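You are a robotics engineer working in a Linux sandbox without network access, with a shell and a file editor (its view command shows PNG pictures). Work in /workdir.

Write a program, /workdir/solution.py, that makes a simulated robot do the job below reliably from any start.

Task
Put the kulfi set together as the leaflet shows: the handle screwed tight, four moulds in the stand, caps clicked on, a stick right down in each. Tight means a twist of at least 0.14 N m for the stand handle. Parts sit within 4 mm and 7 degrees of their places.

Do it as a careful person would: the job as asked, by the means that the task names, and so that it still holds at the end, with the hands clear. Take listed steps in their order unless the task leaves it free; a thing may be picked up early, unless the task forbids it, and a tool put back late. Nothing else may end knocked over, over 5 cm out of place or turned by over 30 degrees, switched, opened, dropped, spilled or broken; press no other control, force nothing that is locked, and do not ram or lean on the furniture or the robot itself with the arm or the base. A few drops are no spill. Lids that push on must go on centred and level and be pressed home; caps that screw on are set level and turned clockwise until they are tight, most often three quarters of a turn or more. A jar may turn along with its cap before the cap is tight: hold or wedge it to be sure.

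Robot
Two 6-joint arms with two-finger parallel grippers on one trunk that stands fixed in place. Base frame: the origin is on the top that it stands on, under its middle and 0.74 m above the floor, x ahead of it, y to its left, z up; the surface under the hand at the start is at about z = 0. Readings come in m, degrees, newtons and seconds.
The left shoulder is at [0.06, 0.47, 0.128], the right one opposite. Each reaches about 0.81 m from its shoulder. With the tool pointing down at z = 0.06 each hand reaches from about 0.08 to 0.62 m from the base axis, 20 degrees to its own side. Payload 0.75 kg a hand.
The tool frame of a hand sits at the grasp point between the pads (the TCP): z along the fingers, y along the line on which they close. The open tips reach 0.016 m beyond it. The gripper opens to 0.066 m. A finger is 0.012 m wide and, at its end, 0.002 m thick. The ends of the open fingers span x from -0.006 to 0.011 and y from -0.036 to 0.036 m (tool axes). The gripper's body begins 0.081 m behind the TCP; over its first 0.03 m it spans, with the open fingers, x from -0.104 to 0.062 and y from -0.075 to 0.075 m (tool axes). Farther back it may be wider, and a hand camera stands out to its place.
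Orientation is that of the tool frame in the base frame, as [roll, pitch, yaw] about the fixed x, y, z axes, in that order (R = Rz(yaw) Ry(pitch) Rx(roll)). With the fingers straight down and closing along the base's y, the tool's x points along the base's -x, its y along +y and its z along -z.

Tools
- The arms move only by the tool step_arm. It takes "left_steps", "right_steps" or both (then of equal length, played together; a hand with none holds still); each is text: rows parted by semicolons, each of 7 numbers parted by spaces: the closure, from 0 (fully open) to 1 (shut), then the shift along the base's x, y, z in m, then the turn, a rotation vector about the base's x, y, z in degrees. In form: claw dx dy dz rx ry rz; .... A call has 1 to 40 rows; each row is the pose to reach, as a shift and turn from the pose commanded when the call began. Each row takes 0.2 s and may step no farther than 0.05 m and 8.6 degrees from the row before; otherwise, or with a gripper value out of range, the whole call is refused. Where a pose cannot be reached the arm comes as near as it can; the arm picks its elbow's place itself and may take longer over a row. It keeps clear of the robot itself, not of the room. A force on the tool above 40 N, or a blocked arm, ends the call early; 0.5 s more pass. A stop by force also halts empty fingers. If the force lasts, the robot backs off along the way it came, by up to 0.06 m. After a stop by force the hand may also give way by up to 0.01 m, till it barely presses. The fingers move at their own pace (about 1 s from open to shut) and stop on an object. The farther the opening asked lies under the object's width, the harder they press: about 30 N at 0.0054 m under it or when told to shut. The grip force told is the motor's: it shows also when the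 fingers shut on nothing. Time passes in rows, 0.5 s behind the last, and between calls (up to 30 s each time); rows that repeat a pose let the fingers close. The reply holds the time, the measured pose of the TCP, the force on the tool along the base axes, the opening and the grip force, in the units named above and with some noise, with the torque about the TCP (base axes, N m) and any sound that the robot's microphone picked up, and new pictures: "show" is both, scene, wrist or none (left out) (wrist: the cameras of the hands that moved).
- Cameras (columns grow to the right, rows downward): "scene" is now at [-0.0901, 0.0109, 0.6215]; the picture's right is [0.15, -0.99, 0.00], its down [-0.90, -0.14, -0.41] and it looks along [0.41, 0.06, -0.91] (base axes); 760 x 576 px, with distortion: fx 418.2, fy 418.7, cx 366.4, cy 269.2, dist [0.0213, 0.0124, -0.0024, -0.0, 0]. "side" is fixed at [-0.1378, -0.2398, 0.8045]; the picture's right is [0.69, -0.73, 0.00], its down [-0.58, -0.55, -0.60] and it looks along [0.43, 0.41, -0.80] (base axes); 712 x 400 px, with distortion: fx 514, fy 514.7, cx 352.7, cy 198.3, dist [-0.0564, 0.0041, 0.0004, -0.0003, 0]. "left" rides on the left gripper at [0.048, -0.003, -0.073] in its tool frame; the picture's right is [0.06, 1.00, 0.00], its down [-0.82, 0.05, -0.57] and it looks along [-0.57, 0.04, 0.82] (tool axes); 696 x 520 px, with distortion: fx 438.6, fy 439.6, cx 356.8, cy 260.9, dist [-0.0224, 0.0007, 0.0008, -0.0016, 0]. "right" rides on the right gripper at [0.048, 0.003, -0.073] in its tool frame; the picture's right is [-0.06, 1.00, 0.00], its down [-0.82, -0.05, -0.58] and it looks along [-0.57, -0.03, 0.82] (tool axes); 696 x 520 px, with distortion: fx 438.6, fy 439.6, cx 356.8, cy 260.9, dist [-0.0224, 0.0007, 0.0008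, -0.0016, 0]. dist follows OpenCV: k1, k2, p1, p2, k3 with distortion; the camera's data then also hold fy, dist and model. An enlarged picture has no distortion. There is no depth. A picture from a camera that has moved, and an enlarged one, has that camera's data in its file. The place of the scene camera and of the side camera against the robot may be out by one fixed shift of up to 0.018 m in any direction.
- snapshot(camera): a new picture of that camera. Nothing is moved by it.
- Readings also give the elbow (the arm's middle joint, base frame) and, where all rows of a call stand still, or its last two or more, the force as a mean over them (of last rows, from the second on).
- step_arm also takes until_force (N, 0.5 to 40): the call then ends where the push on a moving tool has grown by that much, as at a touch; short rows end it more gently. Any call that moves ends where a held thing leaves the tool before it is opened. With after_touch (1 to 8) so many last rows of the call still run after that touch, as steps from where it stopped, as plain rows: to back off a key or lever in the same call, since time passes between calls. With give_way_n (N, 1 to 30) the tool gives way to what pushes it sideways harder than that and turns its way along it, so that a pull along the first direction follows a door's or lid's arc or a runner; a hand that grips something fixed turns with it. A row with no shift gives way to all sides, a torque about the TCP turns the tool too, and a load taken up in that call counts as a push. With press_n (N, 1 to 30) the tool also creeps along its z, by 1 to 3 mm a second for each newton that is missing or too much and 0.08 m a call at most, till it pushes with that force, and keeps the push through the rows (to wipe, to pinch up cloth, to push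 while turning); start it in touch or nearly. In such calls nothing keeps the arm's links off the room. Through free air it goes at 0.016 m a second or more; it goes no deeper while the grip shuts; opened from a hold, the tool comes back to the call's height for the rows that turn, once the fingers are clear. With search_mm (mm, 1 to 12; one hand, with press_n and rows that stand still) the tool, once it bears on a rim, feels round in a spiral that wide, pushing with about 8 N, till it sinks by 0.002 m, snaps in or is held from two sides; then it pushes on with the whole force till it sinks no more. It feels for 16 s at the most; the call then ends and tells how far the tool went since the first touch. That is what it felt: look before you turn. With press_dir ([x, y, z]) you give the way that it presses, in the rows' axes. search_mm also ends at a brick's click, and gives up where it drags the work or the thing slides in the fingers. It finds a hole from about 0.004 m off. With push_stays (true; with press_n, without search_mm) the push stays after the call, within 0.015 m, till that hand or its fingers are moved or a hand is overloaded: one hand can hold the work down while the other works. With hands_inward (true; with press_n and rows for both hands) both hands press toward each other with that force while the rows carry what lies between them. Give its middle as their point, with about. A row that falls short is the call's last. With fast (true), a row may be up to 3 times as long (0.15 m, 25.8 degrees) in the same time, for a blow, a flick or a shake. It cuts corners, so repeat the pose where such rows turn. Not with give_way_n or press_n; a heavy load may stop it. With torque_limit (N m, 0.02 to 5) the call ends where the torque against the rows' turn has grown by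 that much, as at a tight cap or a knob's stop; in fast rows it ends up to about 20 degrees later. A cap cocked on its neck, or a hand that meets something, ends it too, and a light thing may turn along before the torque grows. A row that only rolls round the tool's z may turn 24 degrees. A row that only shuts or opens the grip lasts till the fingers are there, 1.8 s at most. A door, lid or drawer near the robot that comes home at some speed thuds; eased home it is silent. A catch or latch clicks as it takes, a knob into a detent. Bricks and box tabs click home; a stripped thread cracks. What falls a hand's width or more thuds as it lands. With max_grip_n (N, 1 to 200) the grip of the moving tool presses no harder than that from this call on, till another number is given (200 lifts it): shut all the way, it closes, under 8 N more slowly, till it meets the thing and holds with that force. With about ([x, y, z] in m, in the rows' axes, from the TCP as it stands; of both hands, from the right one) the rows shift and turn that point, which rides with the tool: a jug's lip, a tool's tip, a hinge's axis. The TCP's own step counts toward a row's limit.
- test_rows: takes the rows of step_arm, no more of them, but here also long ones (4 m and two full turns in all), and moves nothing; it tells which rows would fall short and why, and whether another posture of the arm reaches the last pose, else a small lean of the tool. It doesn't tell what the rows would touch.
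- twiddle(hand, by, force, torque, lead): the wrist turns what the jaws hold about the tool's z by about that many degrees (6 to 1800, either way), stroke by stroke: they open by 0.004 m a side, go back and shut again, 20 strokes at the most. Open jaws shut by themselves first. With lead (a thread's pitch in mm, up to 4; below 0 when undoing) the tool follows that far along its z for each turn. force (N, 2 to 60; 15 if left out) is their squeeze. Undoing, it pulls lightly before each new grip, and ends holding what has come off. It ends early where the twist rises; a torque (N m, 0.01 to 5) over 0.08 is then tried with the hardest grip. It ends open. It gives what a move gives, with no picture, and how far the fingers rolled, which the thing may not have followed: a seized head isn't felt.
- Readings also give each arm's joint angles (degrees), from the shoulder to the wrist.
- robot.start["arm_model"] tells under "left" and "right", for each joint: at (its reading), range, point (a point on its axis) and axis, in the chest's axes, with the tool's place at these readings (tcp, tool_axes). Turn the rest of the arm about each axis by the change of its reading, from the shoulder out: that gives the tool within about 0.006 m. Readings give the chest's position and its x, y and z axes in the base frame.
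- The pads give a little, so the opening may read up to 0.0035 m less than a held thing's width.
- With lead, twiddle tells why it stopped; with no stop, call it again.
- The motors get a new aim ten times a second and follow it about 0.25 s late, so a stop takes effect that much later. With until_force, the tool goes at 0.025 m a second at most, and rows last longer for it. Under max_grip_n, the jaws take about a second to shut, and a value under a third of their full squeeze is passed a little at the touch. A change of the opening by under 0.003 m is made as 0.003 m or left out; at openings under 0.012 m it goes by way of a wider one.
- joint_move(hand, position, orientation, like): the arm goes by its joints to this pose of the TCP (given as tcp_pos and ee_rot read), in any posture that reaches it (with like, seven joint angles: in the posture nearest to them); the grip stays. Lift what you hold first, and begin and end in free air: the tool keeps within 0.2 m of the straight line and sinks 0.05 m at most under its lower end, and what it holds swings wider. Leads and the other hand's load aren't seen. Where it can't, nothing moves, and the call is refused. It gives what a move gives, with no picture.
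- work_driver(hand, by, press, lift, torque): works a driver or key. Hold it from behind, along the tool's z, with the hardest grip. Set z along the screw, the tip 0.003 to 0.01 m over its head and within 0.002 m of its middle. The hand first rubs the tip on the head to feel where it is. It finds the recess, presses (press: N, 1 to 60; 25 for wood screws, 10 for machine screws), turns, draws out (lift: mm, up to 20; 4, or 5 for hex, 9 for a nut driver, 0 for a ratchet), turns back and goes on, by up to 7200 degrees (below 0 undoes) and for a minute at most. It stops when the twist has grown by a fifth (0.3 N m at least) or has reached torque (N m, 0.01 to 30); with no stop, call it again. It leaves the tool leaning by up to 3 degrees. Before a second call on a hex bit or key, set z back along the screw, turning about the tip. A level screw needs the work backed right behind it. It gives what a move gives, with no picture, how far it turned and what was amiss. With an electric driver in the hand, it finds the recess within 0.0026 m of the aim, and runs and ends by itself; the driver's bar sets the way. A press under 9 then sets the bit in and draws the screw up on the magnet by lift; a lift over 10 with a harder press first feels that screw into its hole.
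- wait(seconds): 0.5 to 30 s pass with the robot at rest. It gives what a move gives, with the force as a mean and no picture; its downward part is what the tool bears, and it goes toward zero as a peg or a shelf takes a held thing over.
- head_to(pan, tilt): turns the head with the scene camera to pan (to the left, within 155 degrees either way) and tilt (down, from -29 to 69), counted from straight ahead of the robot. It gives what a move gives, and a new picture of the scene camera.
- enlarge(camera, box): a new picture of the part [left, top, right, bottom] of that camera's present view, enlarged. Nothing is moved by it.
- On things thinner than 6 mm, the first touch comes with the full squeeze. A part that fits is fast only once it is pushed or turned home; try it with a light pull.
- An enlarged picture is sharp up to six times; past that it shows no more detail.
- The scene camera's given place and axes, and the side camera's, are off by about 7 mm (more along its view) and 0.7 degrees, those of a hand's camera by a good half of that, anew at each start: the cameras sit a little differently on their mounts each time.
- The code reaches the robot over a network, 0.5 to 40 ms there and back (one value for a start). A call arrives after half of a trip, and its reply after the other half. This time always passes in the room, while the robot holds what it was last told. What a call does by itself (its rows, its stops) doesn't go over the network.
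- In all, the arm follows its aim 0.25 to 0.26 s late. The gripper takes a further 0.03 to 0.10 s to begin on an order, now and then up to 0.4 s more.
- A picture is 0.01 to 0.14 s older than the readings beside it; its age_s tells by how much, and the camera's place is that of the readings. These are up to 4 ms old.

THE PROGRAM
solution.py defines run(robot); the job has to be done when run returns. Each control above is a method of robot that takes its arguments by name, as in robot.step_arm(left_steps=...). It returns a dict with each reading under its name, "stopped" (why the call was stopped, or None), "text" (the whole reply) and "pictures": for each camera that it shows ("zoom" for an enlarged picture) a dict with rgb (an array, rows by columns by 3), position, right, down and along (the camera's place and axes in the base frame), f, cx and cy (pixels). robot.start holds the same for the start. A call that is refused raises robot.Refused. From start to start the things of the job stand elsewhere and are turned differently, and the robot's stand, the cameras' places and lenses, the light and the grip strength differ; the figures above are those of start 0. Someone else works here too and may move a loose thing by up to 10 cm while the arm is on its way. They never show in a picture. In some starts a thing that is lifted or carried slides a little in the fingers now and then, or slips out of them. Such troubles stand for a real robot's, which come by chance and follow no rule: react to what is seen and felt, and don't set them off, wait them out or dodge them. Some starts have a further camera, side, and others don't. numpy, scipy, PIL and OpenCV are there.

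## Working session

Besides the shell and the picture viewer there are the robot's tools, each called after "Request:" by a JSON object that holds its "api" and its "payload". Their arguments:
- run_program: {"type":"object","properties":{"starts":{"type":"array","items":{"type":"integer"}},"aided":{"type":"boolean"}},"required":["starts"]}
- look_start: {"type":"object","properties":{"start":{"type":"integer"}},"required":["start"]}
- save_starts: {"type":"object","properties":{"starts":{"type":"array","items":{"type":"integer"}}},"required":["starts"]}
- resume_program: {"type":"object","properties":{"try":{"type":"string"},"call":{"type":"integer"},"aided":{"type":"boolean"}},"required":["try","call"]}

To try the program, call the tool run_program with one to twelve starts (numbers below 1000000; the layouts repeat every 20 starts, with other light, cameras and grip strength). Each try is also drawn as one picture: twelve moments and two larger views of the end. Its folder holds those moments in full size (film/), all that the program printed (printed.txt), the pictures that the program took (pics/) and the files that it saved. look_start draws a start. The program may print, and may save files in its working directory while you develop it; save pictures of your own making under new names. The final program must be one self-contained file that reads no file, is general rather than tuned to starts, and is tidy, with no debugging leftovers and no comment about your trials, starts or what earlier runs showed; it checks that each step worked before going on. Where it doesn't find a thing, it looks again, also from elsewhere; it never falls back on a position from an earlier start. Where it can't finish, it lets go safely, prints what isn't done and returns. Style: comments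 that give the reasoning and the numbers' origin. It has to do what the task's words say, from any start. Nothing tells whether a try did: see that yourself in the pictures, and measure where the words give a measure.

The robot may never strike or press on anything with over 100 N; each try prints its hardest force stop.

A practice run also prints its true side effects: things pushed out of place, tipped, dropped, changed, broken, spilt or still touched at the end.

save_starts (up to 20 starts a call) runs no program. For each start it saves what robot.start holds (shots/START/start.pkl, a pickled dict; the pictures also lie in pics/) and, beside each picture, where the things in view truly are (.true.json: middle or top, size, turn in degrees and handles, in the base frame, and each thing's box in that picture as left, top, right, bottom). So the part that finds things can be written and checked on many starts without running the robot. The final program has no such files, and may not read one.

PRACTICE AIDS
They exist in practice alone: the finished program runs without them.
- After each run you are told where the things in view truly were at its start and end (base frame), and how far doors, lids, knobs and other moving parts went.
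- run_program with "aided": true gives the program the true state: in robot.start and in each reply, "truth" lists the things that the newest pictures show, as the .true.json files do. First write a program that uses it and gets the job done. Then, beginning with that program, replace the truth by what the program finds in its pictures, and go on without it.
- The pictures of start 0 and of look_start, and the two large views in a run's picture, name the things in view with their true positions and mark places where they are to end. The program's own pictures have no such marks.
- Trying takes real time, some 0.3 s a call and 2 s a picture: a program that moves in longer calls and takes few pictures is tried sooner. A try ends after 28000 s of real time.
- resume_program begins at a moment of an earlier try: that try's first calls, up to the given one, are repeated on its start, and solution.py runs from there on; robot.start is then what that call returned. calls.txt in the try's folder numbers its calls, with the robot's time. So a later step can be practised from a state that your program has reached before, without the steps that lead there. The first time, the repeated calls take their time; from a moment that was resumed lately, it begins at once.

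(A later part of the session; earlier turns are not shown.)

```bash
cd /workdir && cat src/p2*; diff src_v6/p7* src/p7*
```

```text
# ---------------------------------------------------------------------------------------------
# An arm: where its tool truly is, and how to bring it somewhere in spite of its soft joints
# ---------------------------------------------------------------------------------------------

OPEN = 0.066
JOINTS = [0, 1, 3, 4, 5, 6]     # the third of the seven readings belongs to no joint
# Measured from commands and readings: a joint rests up to STICTION short of its command. For each
# N m of the arm's weight on it, that grows by BINDING and the joint droops by DROOP.
STICTION = np.array([0.30, 0.05, 0.20, 0.08, 0.10, 0.24]) * DEG
BINDING = np.array([0, 0.095, 0.095, 0, 0, 0]) * DEG
DROOP = np.array([0, 0.175, 0.16, 0.8, 0.4, 0.3]) * DEG
# A joint's torque (N m) per radian that its command leads it.
STIFFNESS = np.array([50, 290, 260, 45, 60, 11.5])
# What calibration finds, and how large each is likely to be: joint offsets, bending per N m,
# shifts of the shoulder and of the fingers, and the camera's shift and turn on its mount.
OFFSETS, BENDING, BASE, TOOL, MOUNT = slice(0, 6), slice(6, 12), slice(12, 15), slice(15, 18), slice(18, 24)
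ERROR_SIZES = np.r_[np.array([0.7, 1, 1, 2.5, 2.5, 2.5]) * DEG, np.array([0.01, 0.1, 0.2, 0.4, 0.2, 0.2]) * DEG,
                    np.full(6, 1 * MM), np.full(3, 4 * MM), np.full(3, 0.3 * DEG)]
# Balls (x, y, z, radius; mm, tool frame) that cover the hand behind its fingers: the rail, the
# small camera, the large camera housing opposite it, the motor and the wrist.
HAND_BALLS = np.array(
    [(x, y, -84, 14) for x in (-11, 11) for y in range(-63, 64, 18)]
    + [(52, 0, -79, 13), (35, 0, -86, 8), (-80, 0, -108, 28), (-45, 0, -118, 16), (0, 0, -115, 30),
       (0, 0, -160, 36), (0, 0, -200, 42)]) * MM
LIMB_BALLS = 12                 # so many more, of 45 mm, cover the upper arm and the forearm


def turns(axis, angles):
    """Rotation matrices about a coordinate axis (0, 1 or 2), for any array of angles."""
    R = np.zeros(np.shape(angles) + (3, 3))
    i, j = (axis + 1) % 3, (axis + 2) % 3
    R[..., axis, axis] = 1
    R[..., i, i] = R[..., j, j] = np.cos(angles)
    R[..., j, i] = np.sin(angles)
    R[..., i, j] = -np.sin(angles)
    return R


class Arm:
    """Joint values q are the motors' readings; poses T are the tool's true ones unless 'read'."""

    def __init__(self, link, side):
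        self.link, self.side = link, side
        start = link.robot.start
        model = start['arm_model'][side]
        points = np.array(model['point'])[JOINTS]
        self.sign = model['axis'][0][2]         # the two arms are mirror images
        self.shoulder = points[1] + start['chest position']
        upper = points[2] - points[1]
        self.lengths = np.linalg.norm([upper, points[4] - points[2], model['tcp'] - points[4]], axis=1)
        self.crook = np.arccos(upper[2] / self.lengths[0]) - model['at'][1] * DEG
        self.low, self.high = np.array(model['range'])[JOINTS].T * DEG
        # Stay off the stops, the stretched elbow and the straight wrist, where the arm loses a motion.
        self.low = np.maximum(self.low + 8 * DEG, [-np.pi, -np.pi, self.crook + 16 * DEG, -np.pi, 14 * DEG, -np.pi])
        self.high = self.high - np.array([8, 8, 18, 8, 8, 8]) * DEG
        self.given_mount = inv(self.read_pose()) @ camera_pose(start['pictures'][side])
        self.errors = np.zeros(len(ERROR_SIZES))
        self.closure = 0.0
        self.held = None
        self.way_out = None         # while the hand is in among things: the pose to withdraw to
        self.known = None, None     # the reading from which the joints were last worked out, and they
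        self.command = self.undrooped(self.joints())    # the joint values of the commanded pose
        self.slack = np.zeros(6)    # how far each command leads its joint, droop aside

    # -- readings

    def read_pose(self):
        R = Rotation.from_euler('xyz', self.link.reading[self.side + '_ee_rot'], degrees=True)
        return pose(R.as_matrix(), self.link.reading[self.side + '_tcp_pos'])

    def joints(self):
        """The joints' readings, refined by the tool's place, which is told more finely."""
        if self.known[0] is not self.link.reading:
            q = np.array(self.link.reading[self.side + '_joint angles'])[JOINTS] * DEG
            weights = np.repeat([1 / (0.1 * MM), 1 / (0.05 * DEG)], 3)
            J = self.jacobian(q) * weights[:, None]
            miss = gap(self.chain(q)[0], self.read_pose()) * weights
            self.known = self.link.reading, q + np.linalg.solve(J.T @ J + np.eye(6) / (0.04 * DEG) ** 2, J.T @ miss)
        return self.known[1]

    def opening(self):
        return self.link.reading[self.side + '_gripper_width']

    # -- kinematics

    def chain(self, q):
        """The tool's pose as read, the joints' axes and a point on each; q may be many rows."""
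        q = np.moveaxis(q, -1, 0)
        waist = turns(2, self.sign * q[0])
        elbow = self.shoulder + self.lengths[0] * (waist @ turns(1, q[1] + self.crook))[..., 2]
        forearm = waist @ turns(1, q[1] + q[2] - np.pi / 2)
        wrist = elbow + self.lengths[1] * forearm[..., 0]
        rolled = forearm @ turns(0, self.sign * q[3])
        hand = rolled @ turns(1, q[4]) @ turns(0, self.sign * q[5]) @ turns(1, np.pi / 2)
        T = np.zeros(q.shape[1:] + (4, 4))
        T[..., :3, :3], T[..., :3, 3], T[..., 3, 3] = hand, wrist + self.lengths[2] * hand[..., 2], 1
        axes = [self.sign * waist[..., 2], waist[..., 1], waist[..., 1], self.sign * forearm[..., 0],
                rolled[..., 1], self.sign * hand[..., 2]]
        shoulder = self.shoulder + 0 * elbow
        return T, np.stack(axes, -2), np.stack([shoulder, shoulder, elbow, wrist, wrist, wrist], -2)

    def jacobian(self, q):
        T, axes, points = self.chain(q)
        return np.r_[np.cross(axes, T[:3, 3] - points).T, axes.T]

    def weight_torques(self, q):
        """Gravity's torque on each joint, from the usual link masses (kg) of this kind of arm."""
        T, axes, points = self.chain(q)
        shoulder, elbow, wrist = np.moveaxis(points[..., 1:4, :], -2, 0)
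        masses = [(1, 0.79, 0.13 * shoulder + 0.87 * elbow), (2, 0.73, 0.38 * elbow + 0.62 * wrist),
                  (5, 0.70, T[..., :3, 3] + T[..., :3, :3] @ [-0.02, 0, -0.1])]
        return sum((np.arange(6) <= last) * -9.81 * mass
                   * np.cross(axes, centre[..., None, :] - points)[..., 2] for last, mass, centre in masses)

    def true_chain(self, q, errors=None):
        e = self.errors if errors is None else errors
        T, _, points = self.chain(q + e[OFFSETS] + e[BENDING] * self.weight_torques(q))
        return shift(e[BASE]) @ T @ shift(e[TOOL]), points + e[BASE]

    def tool(self, q=None):
        return self.true_chain(self.joints() if q is None else q)[0]

    def mount(self, errors=None):
        return nudge(self.given_mount, (self.errors if errors is None else errors)[MOUNT])

    def solve(self, T, beyond=0.0):
        """The readings at which the tool truly has pose T, or None if that is out of easy reach."""
        T = shift(-self.errors[BASE]) @ T @ shift(-self.errors[TOOL])
        upper, fore, hand = self.lengths
        wrist = T[:3, 3] - hand * T[:3, 2] - self.shoulder
        cosine = (wrist @ wrist - upper ** 2 - fore ** 2) / (2 * upper * fore)
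        if abs(cosine) > 1:
            return None
        bend, heading = np.arccos(cosine), heading_of(wrist)
        lean = angle_between(wrist, Z) - np.arctan2(fore * np.sin(bend), upper + fore * cosine)
        forearm = turns(2, heading) @ turns(1, lean + bend - np.pi / 2)
        M = forearm.T @ T[:3, :3] @ turns(1, -np.pi / 2)
        q = np.array([self.sign * heading, lean - self.crook, bend + self.crook,
                      self.sign * np.arctan2(M[1, 0], -M[2, 0]), np.arccos(np.clip(M[0, 0], -1, 1)),
                      self.sign * np.arctan2(M[0, 1], M[0, 2])]) - self.errors[OFFSETS]
        if (q < self.low - beyond).any() or (q > self.high + beyond).any():
            return None
        return q - self.errors[BENDING] * self.weight_torques(q)

    def reach(self, T):
        """As solve, for a motion under way: it may use up the reserve that planning leaves."""
        q = self.solve(T, 7 * DEG)
        if q is None:
            raise Trouble(f'the {self.side} arm cannot reach {T[:3, 3].round(3)}')
        return q

    def rest_posture(self, heading=None):
        """Drawn in, high, and turned outwards: out of the head's view and of the other arm's way."""
        heading = np.sign(self.shoulder[1]) * 15 * DEG if heading is None else heading
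        out = np.array([np.cos(heading), np.sin(heading), 0])
        return self.reach(pose(hand_axes(heading, 0), self.shoulder * (1, 1, 0) + 0.24 * out + 0.28 * Z))

    def solve_line(self, A, B, count):
        """Joint values along the straight way from pose A to pose B, or None."""
        step = gap(A, B)
        path = [self.solve(nudge(A, step * t)) for t in np.linspace(0, 1, count + 1)]
        if any(q is None for q in path) or np.abs(np.diff(path, axis=0)).max() > 60 * DEG:
            return None

    def balls(self, path, opening):
        """Balls that cover fingers, hand and arm along a path: centres (rows, balls, 3) and radii."""
        T, points = self.true_chain(np.atleast_2d(path))
        corners = finger_corners(opening).reshape(2, 3, 4, 3) * MM
        fingers = np.concatenate([(a + t * (b - a)).reshape(-1, 3) for a, b, ts in (
            (corners[:, 0], corners[:, 1], (0, 0.17, 0.35, 0.55, 0.78)),
            (corners[:, 1], corners[:, 2], (0, 0.4, 0.8, 1.3, 1.7))) for t in ts])
        local = np.r_[fingers, HAND_BALLS[:, :3]]
        hand = np.einsum('nij,mj->nmi', T[:, :3, :3], local) + T[:, None, :3, 3]
        t = np.linspace(0.2, 1, LIMB_BALLS // 2)[:, None]
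        limbs = [points[:, None, a] * (1 - t) + points[:, None, a + 1] * t for a in (1, 2)]
        # The farther from the fingertips, the more a small error of the tool's tilt counts.
        radii = np.r_[0.06 * (15 * MM - fingers[:, 2]), HAND_BALLS[:, 3] + 4 * MM, np.full(LIMB_BALLS, 45 * MM)]
        return np.concatenate([hand] + limbs, axis=1), radii

    # -- motion

    def undrooped(self, q):
        return q - DROOP * self.weight_torques(q)

    def stiction(self, q):
        return STICTION + BINDING * np.abs(self.weight_torques(q))

    def anchor(self):
        """Rows count from a commanded pose that is never told; a joint move sets it to a known one."""
        self.command, self.slack = self.undrooped(self.joints()), np.zeros(6)
        T = self.chain(self.command)[0]
        self.link.call('joint_move', hand=self.side, position=T[:3, 3].tolist(),
                       orientation=Rotation.from_matrix(T[:3, :3]).as_euler('xyz', degrees=True).tolist(),
                       like=np.insert(self.command / DEG, 2, 0).tolist())

    def send(self, goals, leads):
        """Runs the joints through `goals`, each command leading its goal by the `leads` row."""
        commands = self.undrooped(np.r_[[self.joints()], goals]) + np.r_[[self.slack], leads]
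        commands += self.command - commands[0]
        aims = self.chain(commands)[0]
        rows = [aims[0]]
        for T in aims[1:]:
            last, step = rows[-1], gap(rows[-1], T)
            count = int(max(np.linalg.norm(step[:3]) / 0.048, np.linalg.norm(step[3:]) / (8.3 * DEG))) + 1
            rows += [nudge(last, step * (i + 1) / count) for i in range(count)]
        for first in range(0, len(rows) - 1, 40):
            steps = [gap(rows[first], T) / np.repeat([1, DEG], 3) for T in rows[first + 1:first + 41]]
            text = ';'.join(' '.join(f'{value:.6f}' for value in (self.closure, *step)) for step in steps)
            reply = self.link.call('step_arm', **{self.side + '_steps': text})
            if reply['stopped']:
                self.command, self.slack = self.undrooped(self.joints()), np.zeros(6)
                return reply
        self.command, self.slack = commands[-1], leads[-1] + goals[-1] - self.joints()
        return reply

    def follow(self, path):
        """Runs through free air along joint values, each command led on by its joint's stiction."""
        start = anchor = self.joints()
        leads, lead = [], self.slack.clip(-1.6 * self.stiction(start), 1.6 * self.stiction(start))
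        for q, stiction in zip(path, self.stiction(np.array(path))):
            moved, way = np.abs(q - anchor) > 0.03 * DEG, np.sign(q - anchor)
            lead = np.where(moved, way * (way * lead).clip(0.9 * stiction, 1.6 * stiction), lead)
            anchor = np.where(moved, q, anchor)
            leads.append(lead)
        reply = self.send(np.array(path), np.array(leads))
        if reply['stopped']:
            raise Trouble(f'the {self.side} arm was stopped: {reply["stopped"]}')
        # A joint that did move now trails by just its stiction, whatever was reckoned before.
        way = np.sign(lead)
        went = way * self.joints() - (way * np.r_[[start], path]).min(axis=0) > 0.1 * DEG
        self.slack = np.where(went, way * stiction, self.slack)

    def travel(self, corners, speed=0.16):
        """Goes through joint values in straight joint moves that start and end gently."""
        path = []
        for a, b in zip([self.joints()] + list(corners), corners):
            T = self.tool(a + np.outer(np.linspace(0, 1, 9), b - a))
            steps = np.array([gap(A, B) for A, B in zip(T, T[1:])])
            rows = 8 * max(np.linalg.norm(steps[:, :3], axis=1).max() / (0.2 * speed),
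                           np.linalg.norm(steps[:, 3:], axis=1).max() / (7 * DEG))
            t = np.linspace(0, 1, int(1.15 * rows) + 3)[1:]
            path += list(a + np.outer(t - 0.15 * np.sin(2 * np.pi * t) / (2 * np.pi), b - a))
        self.follow(path)

    def glide(self, T, speed=0.05):
        """Moves the tool straight to pose T."""
        start = self.tool()
        step = gap(start, T)
        count = int(max(np.linalg.norm(step[:3]) / (0.2 * speed), np.linalg.norm(step[3:]) / (6 * DEG))) + 2
        self.follow([self.reach(nudge(start, step * t)) for t in np.linspace(0, 1, count + 1)[1:]])

    def settle(self, T, point=np.zeros(3), depth=2.5 * MM):
        """Creeps up on pose T until `point`, given in the tool's frame, is where it should be.

        The big joints move in jerks of 2 to 3 mm, so the last bit is left to the wrist alone. The wrist
        jerks too, by about 1 mm, so the demand is eased with every try.
        """
        allowed = np.r_[1 * MM, 1 * MM, depth, np.full(3, 1.5 * DEG)]
        for enough in np.linspace(1.2, 2.6, 12):
            q, now = self.joints(), self.tool()
            miss = gap(now @ shift(point), T @ shift(point)) / allowed
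            if np.linalg.norm(miss) < enough:
                return
            _, axes, points = self.chain(q)
            wrist = np.r_[np.cross(axes, place(now, point) - points).T, axes.T][:, 3:] / allowed[:, None]
            turn = np.linalg.lstsq(wrist, miss, rcond=None)[0]
            if np.linalg.norm(miss - wrist @ turn) < enough - 0.2:
                self.send([q + np.r_[0, 0, 0, 0.7 * turn]] * 2, [self.slack * (0, 0, 0, 1, 1, 1)] * 2)
            else:
                self.follow([q + 0.6 * (self.reach(T) - q)] * 2)

    def leaning(self, force):
        """The leads that make the tool bear down with this force; stiction eats up to 5 N of it."""
        return -force * self.jacobian(self.joints())[2] / STIFFNESS

    def press(self, force, T):
        return self.send([self.reach(T)] * 3, [self.leaning(force)] * 3)

    def relax(self):
        self.send([self.joints()] * 2, [np.zeros(6)] * 2)

    def roll(self, to, force=0):
        """Rolls the hand clockwise, seen from the wrist, to this angle; returns the twist it then feels."""
        q = self.joints()
        goals = np.linspace(q, np.r_[q[:5], self.sign * to], int(abs(to - self.sign * q[5]) / (8 * DEG)) + 2)[1:]
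        reply = self.send(goals, [self.leaning(force)] * len(goals))
        if reply['stopped']:
            raise Trouble(f'the {self.side} hand was stopped in a roll: {reply["stopped"]}')
        return abs(reply[self.side + '_ft_torque'][2])

    def jaws(self, opening):
        """Sets the fingers; an opening of 0 grips with the full force."""
        self.closure = float(np.clip(1 - opening / OPEN, 0, 1))
        text = ';'.join([f'{self.closure:.4f} 0 0 0 0 0 0'] * 3)
        self.link.call('step_arm', **{self.side + '_steps': text})

    def look(self):
        """A picture from this hand's camera, with its own fingers left out."""
        picture = self.link.call('snapshot', camera=self.side)['pictures'][self.side]
        tool = self.tool()
        view = View(picture, tool @ self.mount())
        for finger in finger_corners(self.opening()):
            view.masked |= view.silhouette(place(tool, finger * MM), 6)
        return view

    def mask(self, view):
        """Marks the pixels that this arm covers in another camera's picture."""
        centres, radii = self.balls(self.joints(), OPEN)
        ball = unit(np.array(list(itertools.product((-1, 0, 1), repeat=3)), float))
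        bodies = [centre + radius * ball for centre, radius in zip(centres[0], radii) if radius > 10 * MM]
        bodies += [self.shoulder * (1, 1, 0) + 0.12 * ball, self.shoulder + 0.07 * ball]
        for body in [*bodies, *place(self.tool(), finger_corners(self.opening()) * MM)]:
            view.masked |= view.silhouette(body, 4)


class Link:
    """The robot's controls, with the latest readings kept at hand."""

    def __init__(self, robot):
        self.robot, self.reading = robot, robot.start
        self.snaps = 0      # how often a cap has been heard to snap home

    def call(self, control, **arguments):
        try:
            reply = getattr(self.robot, control)(**arguments)
        except self.robot.Refused as refusal:
            raise Trouble(f'{control} was refused: {refusal}') from refusal
        if 'left_tcp_pos' in reply:
            self.reading = reply
        self.snaps += any(line.startswith('heard') and 'snap' in line for line in reply['text'].splitlines())
        return reply
54c54,56
<         # The very fingertips are for picking up what lies right on something.
---
>         # The very fingertips are meant to touch down. They pick up what lies right on something,
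>         # where a stick's axis is 2.5 mm high even if it is seen lower.
>         touch = 2.5 * MM * grip.by_tips
56c58,59
<             if self.room.distance(place(T @ inv(grip.in_hand), [grip.pad]), spare)[0] > 6 * MM:
---
>             height = self.room.distance(place(T @ inv(grip.in_hand), [grip.pad]), spare)[0]
>             if height > 6 * MM:
57a61
>             touch += max(2.5 * MM - height, 0)
59c63
<         spins = np.arange(0, 360, 10) if abs(T[2, 2]) > 0.6 else np.array([0, -20, 20, -40, 40])
---
>         spins = np.arange(0, 360, 10) if abs(T[2, 2]) > 0.6 else np.array([0, -10, 10, -20, 20, -40, 40])
63c67
<             lowest = lifted(tool, 2.5 * MM * grip.by_tips)      # these fingertips are meant to touch down
---
>             lowest = lifted(tool, touch)
86,87c90,92
<         free = min((cdist(ray, centres[0]) - radii).min(), self.room.distance(ray).min())
<         return 0.5 * in_line + 8 * np.clip(1 - free / (12 * MM), 0, 1)
---
>         # The handle hides a little of the stick, the hand all of it.
>         free = np.array([self.room.distance(ray).min(), (cdist(ray, centres[0]) - radii).min()])
>         return 0.5 * in_line + np.clip(1 - free / (12 * MM), 0, 1) @ (8, 20)
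135c140
<             # Something this thin is only caught with the fingertips right down on what it lies on.
---
>             # Something this thin is only caught if the fingertips bear on what it lies on as they shut.
137d141
<             arm.relax()
140c144
<         if np.linalg.norm(place(tool, grip.pad) - place(arm.tool(), grip.pad)) > 6 * MM:
---
>         if np.linalg.norm(place(tool, grip.pad) - place(arm.tool(), grip.pad)) > (8 if grip.by_tips else 6) * MM:
```

```bash
cd /workdir && cat src/p8*
```

```text
# ---------------------------------------------------------------------------------------------
# The job
# ---------------------------------------------------------------------------------------------

# Heights above its seat (mm): at which a part's foot is 4 to 6 mm short of the stud, ring, rim or
# hole that it has to meet, and at which it hovers for a look before that.
ENTRY = {'handle': 13, 'mould': 56, 'cap': 15, 'stick': 101}
HOVER = {'handle': 30, 'mould': 65, 'cap': 38, 'stick': 109}
RELAY = 6       # what setting a part down on the way costs, on the scale of Room.rate


class Job(Hands):
    def work(self):
        """Works until a fresh look shows everything in place, or setbacks come with no progress between."""
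        setbacks, least_left = 0, np.inf
        while setbacks < 10:
            try:
                self.take_stock()
                if not self.left_to_do():
                    return
                kind = next(iter(self.left_to_do()))
                for _ in range(24):
                    self.next_step(kind)
                    if kind not in self.left_to_do():
                        break
            except Trouble as trouble:
                print(f'Looking again: {trouble}.')
                note('TROUBLE', trouble); tell_truth(self)
            left = sum(self.left_to_do().values())
            setbacks, least_left = 0 if left < least_left else setbacks + 1, min(left, least_left)
        self.give_up()

    def left_to_do(self):
        left = {kind: len(seats) - sum(part.seat is not None and (part.fast or kind in ('mould', 'stick'))
                                       for part in self.room.all(kind)) for kind, seats in SEATS.items()}
        return {kind: count for kind, count in left.items() if count}

    def clear_hands(self):
        """Takes both hands out of the work; a part that is still held comes along."""
        for arm in self.arms:
            if arm.held:
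                arm.jaws(0)     # if the part is gone, the fingers now shut
            if arm.held and not self.holds(arm):
                self.room.parts.remove(arm.held)
                arm.held = None
            if arm.way_out is not None and not arm.held and arm.closure == 1:
                arm.jaws(arm.opening() + 14 * MM)
            self.withdraw(arm)
        for arm in self.arms:
            try:
                self.park(arm)
            except Trouble:
                # Nothing overhangs the work, so a hand that seems to be caught in it can go up next time.
                if arm.tool()[2, 3] < 0.25:
                    arm.way_out = lifted(arm.tool(), LIFT)
                raise

    def take_stock(self):
        if self.head is None:
            self.begin()
        self.clear_hands()
        self.survey()
        if not self.calibrated:
            self.calibrate()
            self.survey()
        compare(self); checkpoint(self, f"{STATE['n']}")

    def give_up(self):
        try:
            for arm in self.arms:
                if self.holds(arm):
                    self.put_aside(arm)
            self.clear_hands()
        except Trouble as trouble:
            print(f'Stopping here: {trouble}.')
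        left = [f'{count} x {kind}' for kind, count in self.left_to_do().items()]
        print('Not done:', ', '.join(left) or 'the last check')

    def next_step(self, kind):
        room = self.room
        held = next((arm.held for arm in self.arms if arm.held), None)
        stray = next((part for part in room.parts if part.stray), None)
        loose = next((part for part in room.all(kind) if part.seat is not None and not part.fast), None)
        if held:
            self.bring(held.kind)
        elif stray:
            self.examine(stray)
        elif kind == 'handle' and not any(self.reaches_knob(arm, room.stand.T) for arm in self.arms):
            self.drag_stand()
        elif kind == 'handle' and loose:
            self.screw(loose)
        elif kind == 'cap' and loose:
            self.click(loose)
        elif all(part.seat is not None for part in room.all(kind)):
            self.look_around(kind)
        else:
            self.bring(kind)
        checkpoint(self, f"{STATE['n']}")

    # -- planning

    def plan(self, kind):
        """The cheapest way to get one more part of this kind into a seat, if need be by way of the table.

        Returns the cost and the first move: part, its pose, arm and grip, then a seat or a pose on the table.
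        """
        room = self.room
        parts = [part for part in room.all(kind) if part.seat is None]
        held = [part for part in parts if part.arm]
        # What lies askew on the stand is in the way of the rest.
        on_stand = [part for part in parts if np.hypot(*(part.centre() - room.stand.centre())[:2]) < 76 * MM]
        parts = held or on_stand or parts
        holds = list(itertools.product(self.arms, GRIPS[kind])) + [(part.arm, part.grip) for part in held]

        def costs(T, holds, lift=LIFT, spare=()):
            return {(arm, grip): self.stance(arm, T, grip, lift, spare)[0] for arm, grip in holds}

        onward = dict.fromkeys(holds, (np.inf, None))

        def offer(costs, extra, goal):
            for hold, cost in costs.items():
                onward[hold] = min(onward[hold], (cost + extra, goal), key=first)

        fit_to_seat = [(arm, grip) for arm, grip in holds if (grip.axial or kind != 'handle') and not grip.spoilt]
        gone_by_then = parts if len(parts) == 1 else ()
        for seat in room.free_seats(kind):
            offer(costs(room.seat_pose(kind, seat), fit_to_seat, HOVER[kind] * MM, gone_by_then), 0, seat)
        if held:
            starts = [(part, part.T, {(part.arm, part.grip): 0}) for part in held]
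        else:
            poses = [(part, part.T) for part in parts]
            if kind == 'stick':     # which is the same at both ends
                poses += [(part, part.T @ lying(135, -90)) for part in parts if not stands_up(part.T)]
            starts = [(part, T, costs(T, holds, spare=[part])) for part, T in poses]

        def best():
            return min(((cost + onward[hold][0], part, T, *hold, onward[hold][1])
                        for part, T, options in starts for hold, cost in options.items()), key=first)

        if best()[0] > 2 * RELAY:
            for T, options in 2 * [(T, costs(T, holds)) for T in room.rests(kind)]:
                offer(options, RELAY + min(cost + onward[hold][0] for hold, cost in options.items()), T)
        return best()

    def bring(self, kind):
        cost, part, T, arm, grip, goal = self.plan(kind)
        note('PLAN', kind, round(cost, 1), ps(T), arm.side, round(np.degrees(np.arccos(-grip.in_hand[2, 2]))), goal if isinstance(goal, int) else goal is not None and ps(goal))
        if cost == np.inf and part.arm:
            return self.put_aside(part.arm)
        if cost == np.inf:
            raise Trouble(f'no hand can bring a {kind} to the stand')
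        if not arm.held:
            part.T = T
            self.take(arm, part, grip)
        if isinstance(goal, int):
            self.put_in(arm, goal)
        else:
            self.set_down(arm, goal)

    # -- the steps

    def put_in(self, arm, seat):
        part, room = arm.held, self.room
        hover = HOVER[part.kind] * MM
        self.carry(arm, room.seat_pose(part.kind, seat), hover)
        above, snaps = arm.tool(), self.link.snaps
        for misses in range(4):
            arm.way_out = above
            self.inspect(arm)
            if part.grip.spoilt:
                raise Trouble(f'the {part.kind} cannot be made out in the fingers')
            goal = self.aim(arm, seat)
            # After a miss, the same aim would miss again.
            aside = shift(room.random.normal(size=3) * (1, 1, 0) * min(misses, 1.5) * MM)
            if self.lower(arm, aside @ goal, ENTRY[part.kind] * MM, goal[:3, 2]):
                break
            self.withdraw(arm)
        else:
            part.grip.spoilt = True
            raise Trouble(f'the {part.kind} does not go in')
        self.let_go(arm)
        # Now and then a cap snaps home as it is set down, and then it needs no other check.
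        part.fast = part.kind == 'cap' and self.link.snaps > snaps
        if not part.fast:
            part.T = self.sight(arm, part)
            note('placed', gs(goal, part.T))
            if not part.sits_on(goal):
                raise Trouble(f'the {part.kind} sits askew')
        part.seat, part.T = seat, room.seat_pose(part.kind, seat)

    def aim(self, arm, seat):
        """Where the held part has to go. Part and target are taken from one camera, whose errors so cancel."""
        part, room = arm.held, self.room
        if part.kind == 'handle':
            T = self.sight(arm, room.stand)
            room.move_stand(on_table(T))
            return shift(place(T, 63 * MM * Z) - 9 * MM * Z)
        if part.kind == 'cap':
            return self.sight(arm, room.on_seat('mould', seat)) @ shift(78 * MM * Z)
        if part.kind == 'mould':
            self.watch_stand()
            return room.seat_pose('mould', seat)
        # The hand's camera does not see a stick's tip, but the head does.
        cap, tool = room.on_seat('cap', seat), arm.tool()
        view = self.head_view(place(cap.T, 40 * MM * Z), 45 * MM)
        blurs = (14, 10, 7, 5, 3, 2, 1.5)
        trust = belief(4 * MM, 0.1 * MM, 1 * DEG, 1 * DEG)
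        T, share, count = fit([view], CAP, cap.T, trust, others=room.besides(cap), blurs=blurs)
        note('cap by head', round(share, 2), gs(cap.T, T))
        if count and share < 0.5:       # with the hand in front of the cap, the last look has to do
            raise Trouble('the stand is not where it was')
        hole, foot = place(T, 15 * MM * Z), room.seat_pose('stick', seat)[:3, 3]
        pad = place(tool, part.grip.pad) - part.T[:3, 3]
        trust = belief(2 * MM, 2 * MM, 0.5 * DEG, 3 * DEG, tool[:3, [2, 0, 1]], pad) + belief(1, 1.5 * MM, 1, 1)
        turned = [turned_about(part.T[:3, 3] + pad, a * DEG * tool[:3, 1]) @ part.T for a in (0, -3, 3, -6, 6)]
        T, share, _ = max((fit([view], STICK, T, trust, part.T, room.besides(part), blurs) for T in turned), key=second)
        note('stick by head', round(share, 2), gs(part.T, T))
        if share > 0.5:
            part.T, part.grip.in_hand = T, inv(tool) @ T
        return pose(swing(Z, hole - foot), foot)

    def best_hold(self, part, grips):
        cost, arm, grip = min(((self.stance(arm, part.T, grip, spare=[part])[0], arm, grip)
                               for arm in self.arms for grip in grips), key=first)
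        if cost == np.inf:
            raise Trouble(f'no hand can get at the {part.kind}')
        return arm, grip

    def click(self, cap):
        """Presses a cap home with the fingertips, harder step by step, until it is heard to snap."""
        arm, grip = self.best_hold(cap, PRESSES)
        snaps = self.link.snaps
        tool = self.approach(arm, cap, grip)
        arm.glide(lifted(tool, 4 * MM), 0.02)
        arm.settle(lifted(tool, 4 * MM), grip.pad)
        for force in range(12, 37, 4):
            reply = arm.press(force, tool)
            note('press', force, gs(tool, arm.tool()), reply['stopped'], extra(reply), reply[arm.side + '_contact_force'])
            if self.link.snaps > snaps or reply['stopped'] or tool[2, 3] - arm.tool()[2, 3] > 9 * MM:
                break
        arm.relax()
        self.withdraw(arm)
        if self.link.snaps > snaps:
            cap.fast, cap.T = True, self.room.seat_pose('cap', cap.seat)
        else:
            self.pull(cap)

    def pull(self, cap):
        """Lifts a cap that was not heard to snap. If its mould comes along, it is fast and goes back."""
        room, seat = self.room, cap.seat
        mould, home = room.on_seat('mould', seat), room.seat_pose('cap', seat)
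        arm, grip = self.best_hold(cap, GRIPS['cap'])
        self.take(arm, cap, grip)
        view, others = arm.look(), room.besides(mould)
        stays, comes = (recognise(view, MOULD, T, others, 2 * MM).share for T in (mould.T, cap.T @ inv(home) @ mould.T))
        note('pull', round(stays, 2), round(comes, 2))
        if comes > stays:
            self.lower(arm, home, LIFT - 5 * MM)
            self.let_go(arm)
            cap.seat, cap.fast, cap.T = seat, True, home

    def reaches_knob(self, arm, stand):
        """Whether the hand can come straight down on the handle, with some reach to spare."""
        towards = heading_of(stand[:3, 3] - arm.shoulder)
        return arm.solve(pose(hand_axes(towards, 0), stand[:3, 3] + 0.225 * Z)) is not None

    def screw(self, handle):
        """Turns the handle by strokes of 300 degrees, some five in all, until the twist rises."""
        room = self.room
        arm = min(self.arms, key=lambda arm: self.stance(arm, handle.T, KNOB, 0, [handle])[0])
        arm.glide(self.approach(arm, handle, KNOB), 0.02)
        for stroke in range(12):
            arm.roll(-160 * DEG)
            idle = arm.roll(-148 * DEG)     # the wrist's own friction
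            stand = self.sight(arm, room.stand, range(0, 90, 6))
            room.move_stand(on_table(stand))
            self.close_in(arm, KNOB.tool(shift(stand[:3, 3] + 56 * MM * Z), arm.tool()), KNOB, handle)
            # Bearing down keeps the stand from turning along; much harder, the fingers slide down the knob.
            force, twists = np.clip(2 * stroke - 2, 8, 14), []
            for angle in range(-125, 151, 25):
                twists.append(arm.roll(angle * DEG, force) - idle)
                # 0.14 N m is asked for; the reading is good to some hundredths.
                handle.fast = len(twists) > 1 and min(twists[-2:]) > 0.2
                if handle.fast:
                    break
            note('stroke', stroke, idle, np.round(twists, 2), ps(stand))
            arm.relax()
            arm.jaws(KNOB.opening)
            if handle.fast:
                room.move_stand(on_table(self.sight(arm, room.stand, range(0, 90, 6))))
                handle.T = room.seat_pose('handle', 0)
                arm.way_out = arm.tool() @ KNOB.back
                return self.withdraw(arm)
        raise Trouble('the handle does not get tight')

    def drag_stand(self):
        """Slides the stand by one of its rings, by as little as brings its stud under a hand."""
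        room, stand = self.room, self.room.stand
        offsets = sorted(itertools.product(range(-120, 121, 15), range(-120, 121, 15), [0]), key=np.linalg.norm)
        for offset in np.array(offsets) * MM:
            way = np.concatenate([place(stand.T, STAND.skin) + t * offset for t in (0.25, 0.5, 0.75, 1)])
            if (any(self.reaches_knob(arm, shift(offset - 8 * MM * unit(offset)) @ stand.T) for arm in self.arms)
                    and room.distance(way, [stand, *room.seated()], table=False).min() > 4 * MM):
                break
        else:
            raise Trouble('there is no free place for the stand within reach')
        rings = [stand.T @ shift([x * MM, y * MM, 0]) for x, y in RINGS]
        cost, tool, arm, grip = min(((*self.stance(arm, T, grip, 0), arm, grip) for arm in self.arms
                                     for grip in RING_GRIPS for T in rings), key=first)
        if cost == np.inf:
            raise Trouble('no hand can get at the stand')
        arm.jaws(grip.opening)
        self.go(arm, arm.reach(tool @ grip.back))
        self.watch_stand()
        arm.way_out = tool @ grip.back
        self.close_in(arm, tool, grip, stand)
        start = arm.tool()
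        arm.way_out = None
        try:
            arm.glide(shift(offset) @ start, 0.03)
        finally:
            room.move_stand(on_table(arm.tool() @ inv(start) @ stand.T))
            arm.way_out = arm.tool() @ grip.back
        arm.relax()
        arm.jaws(grip.opening)
        self.withdraw(arm)
        self.watch_stand()


def run(robot):
    Job(robot).work()
```

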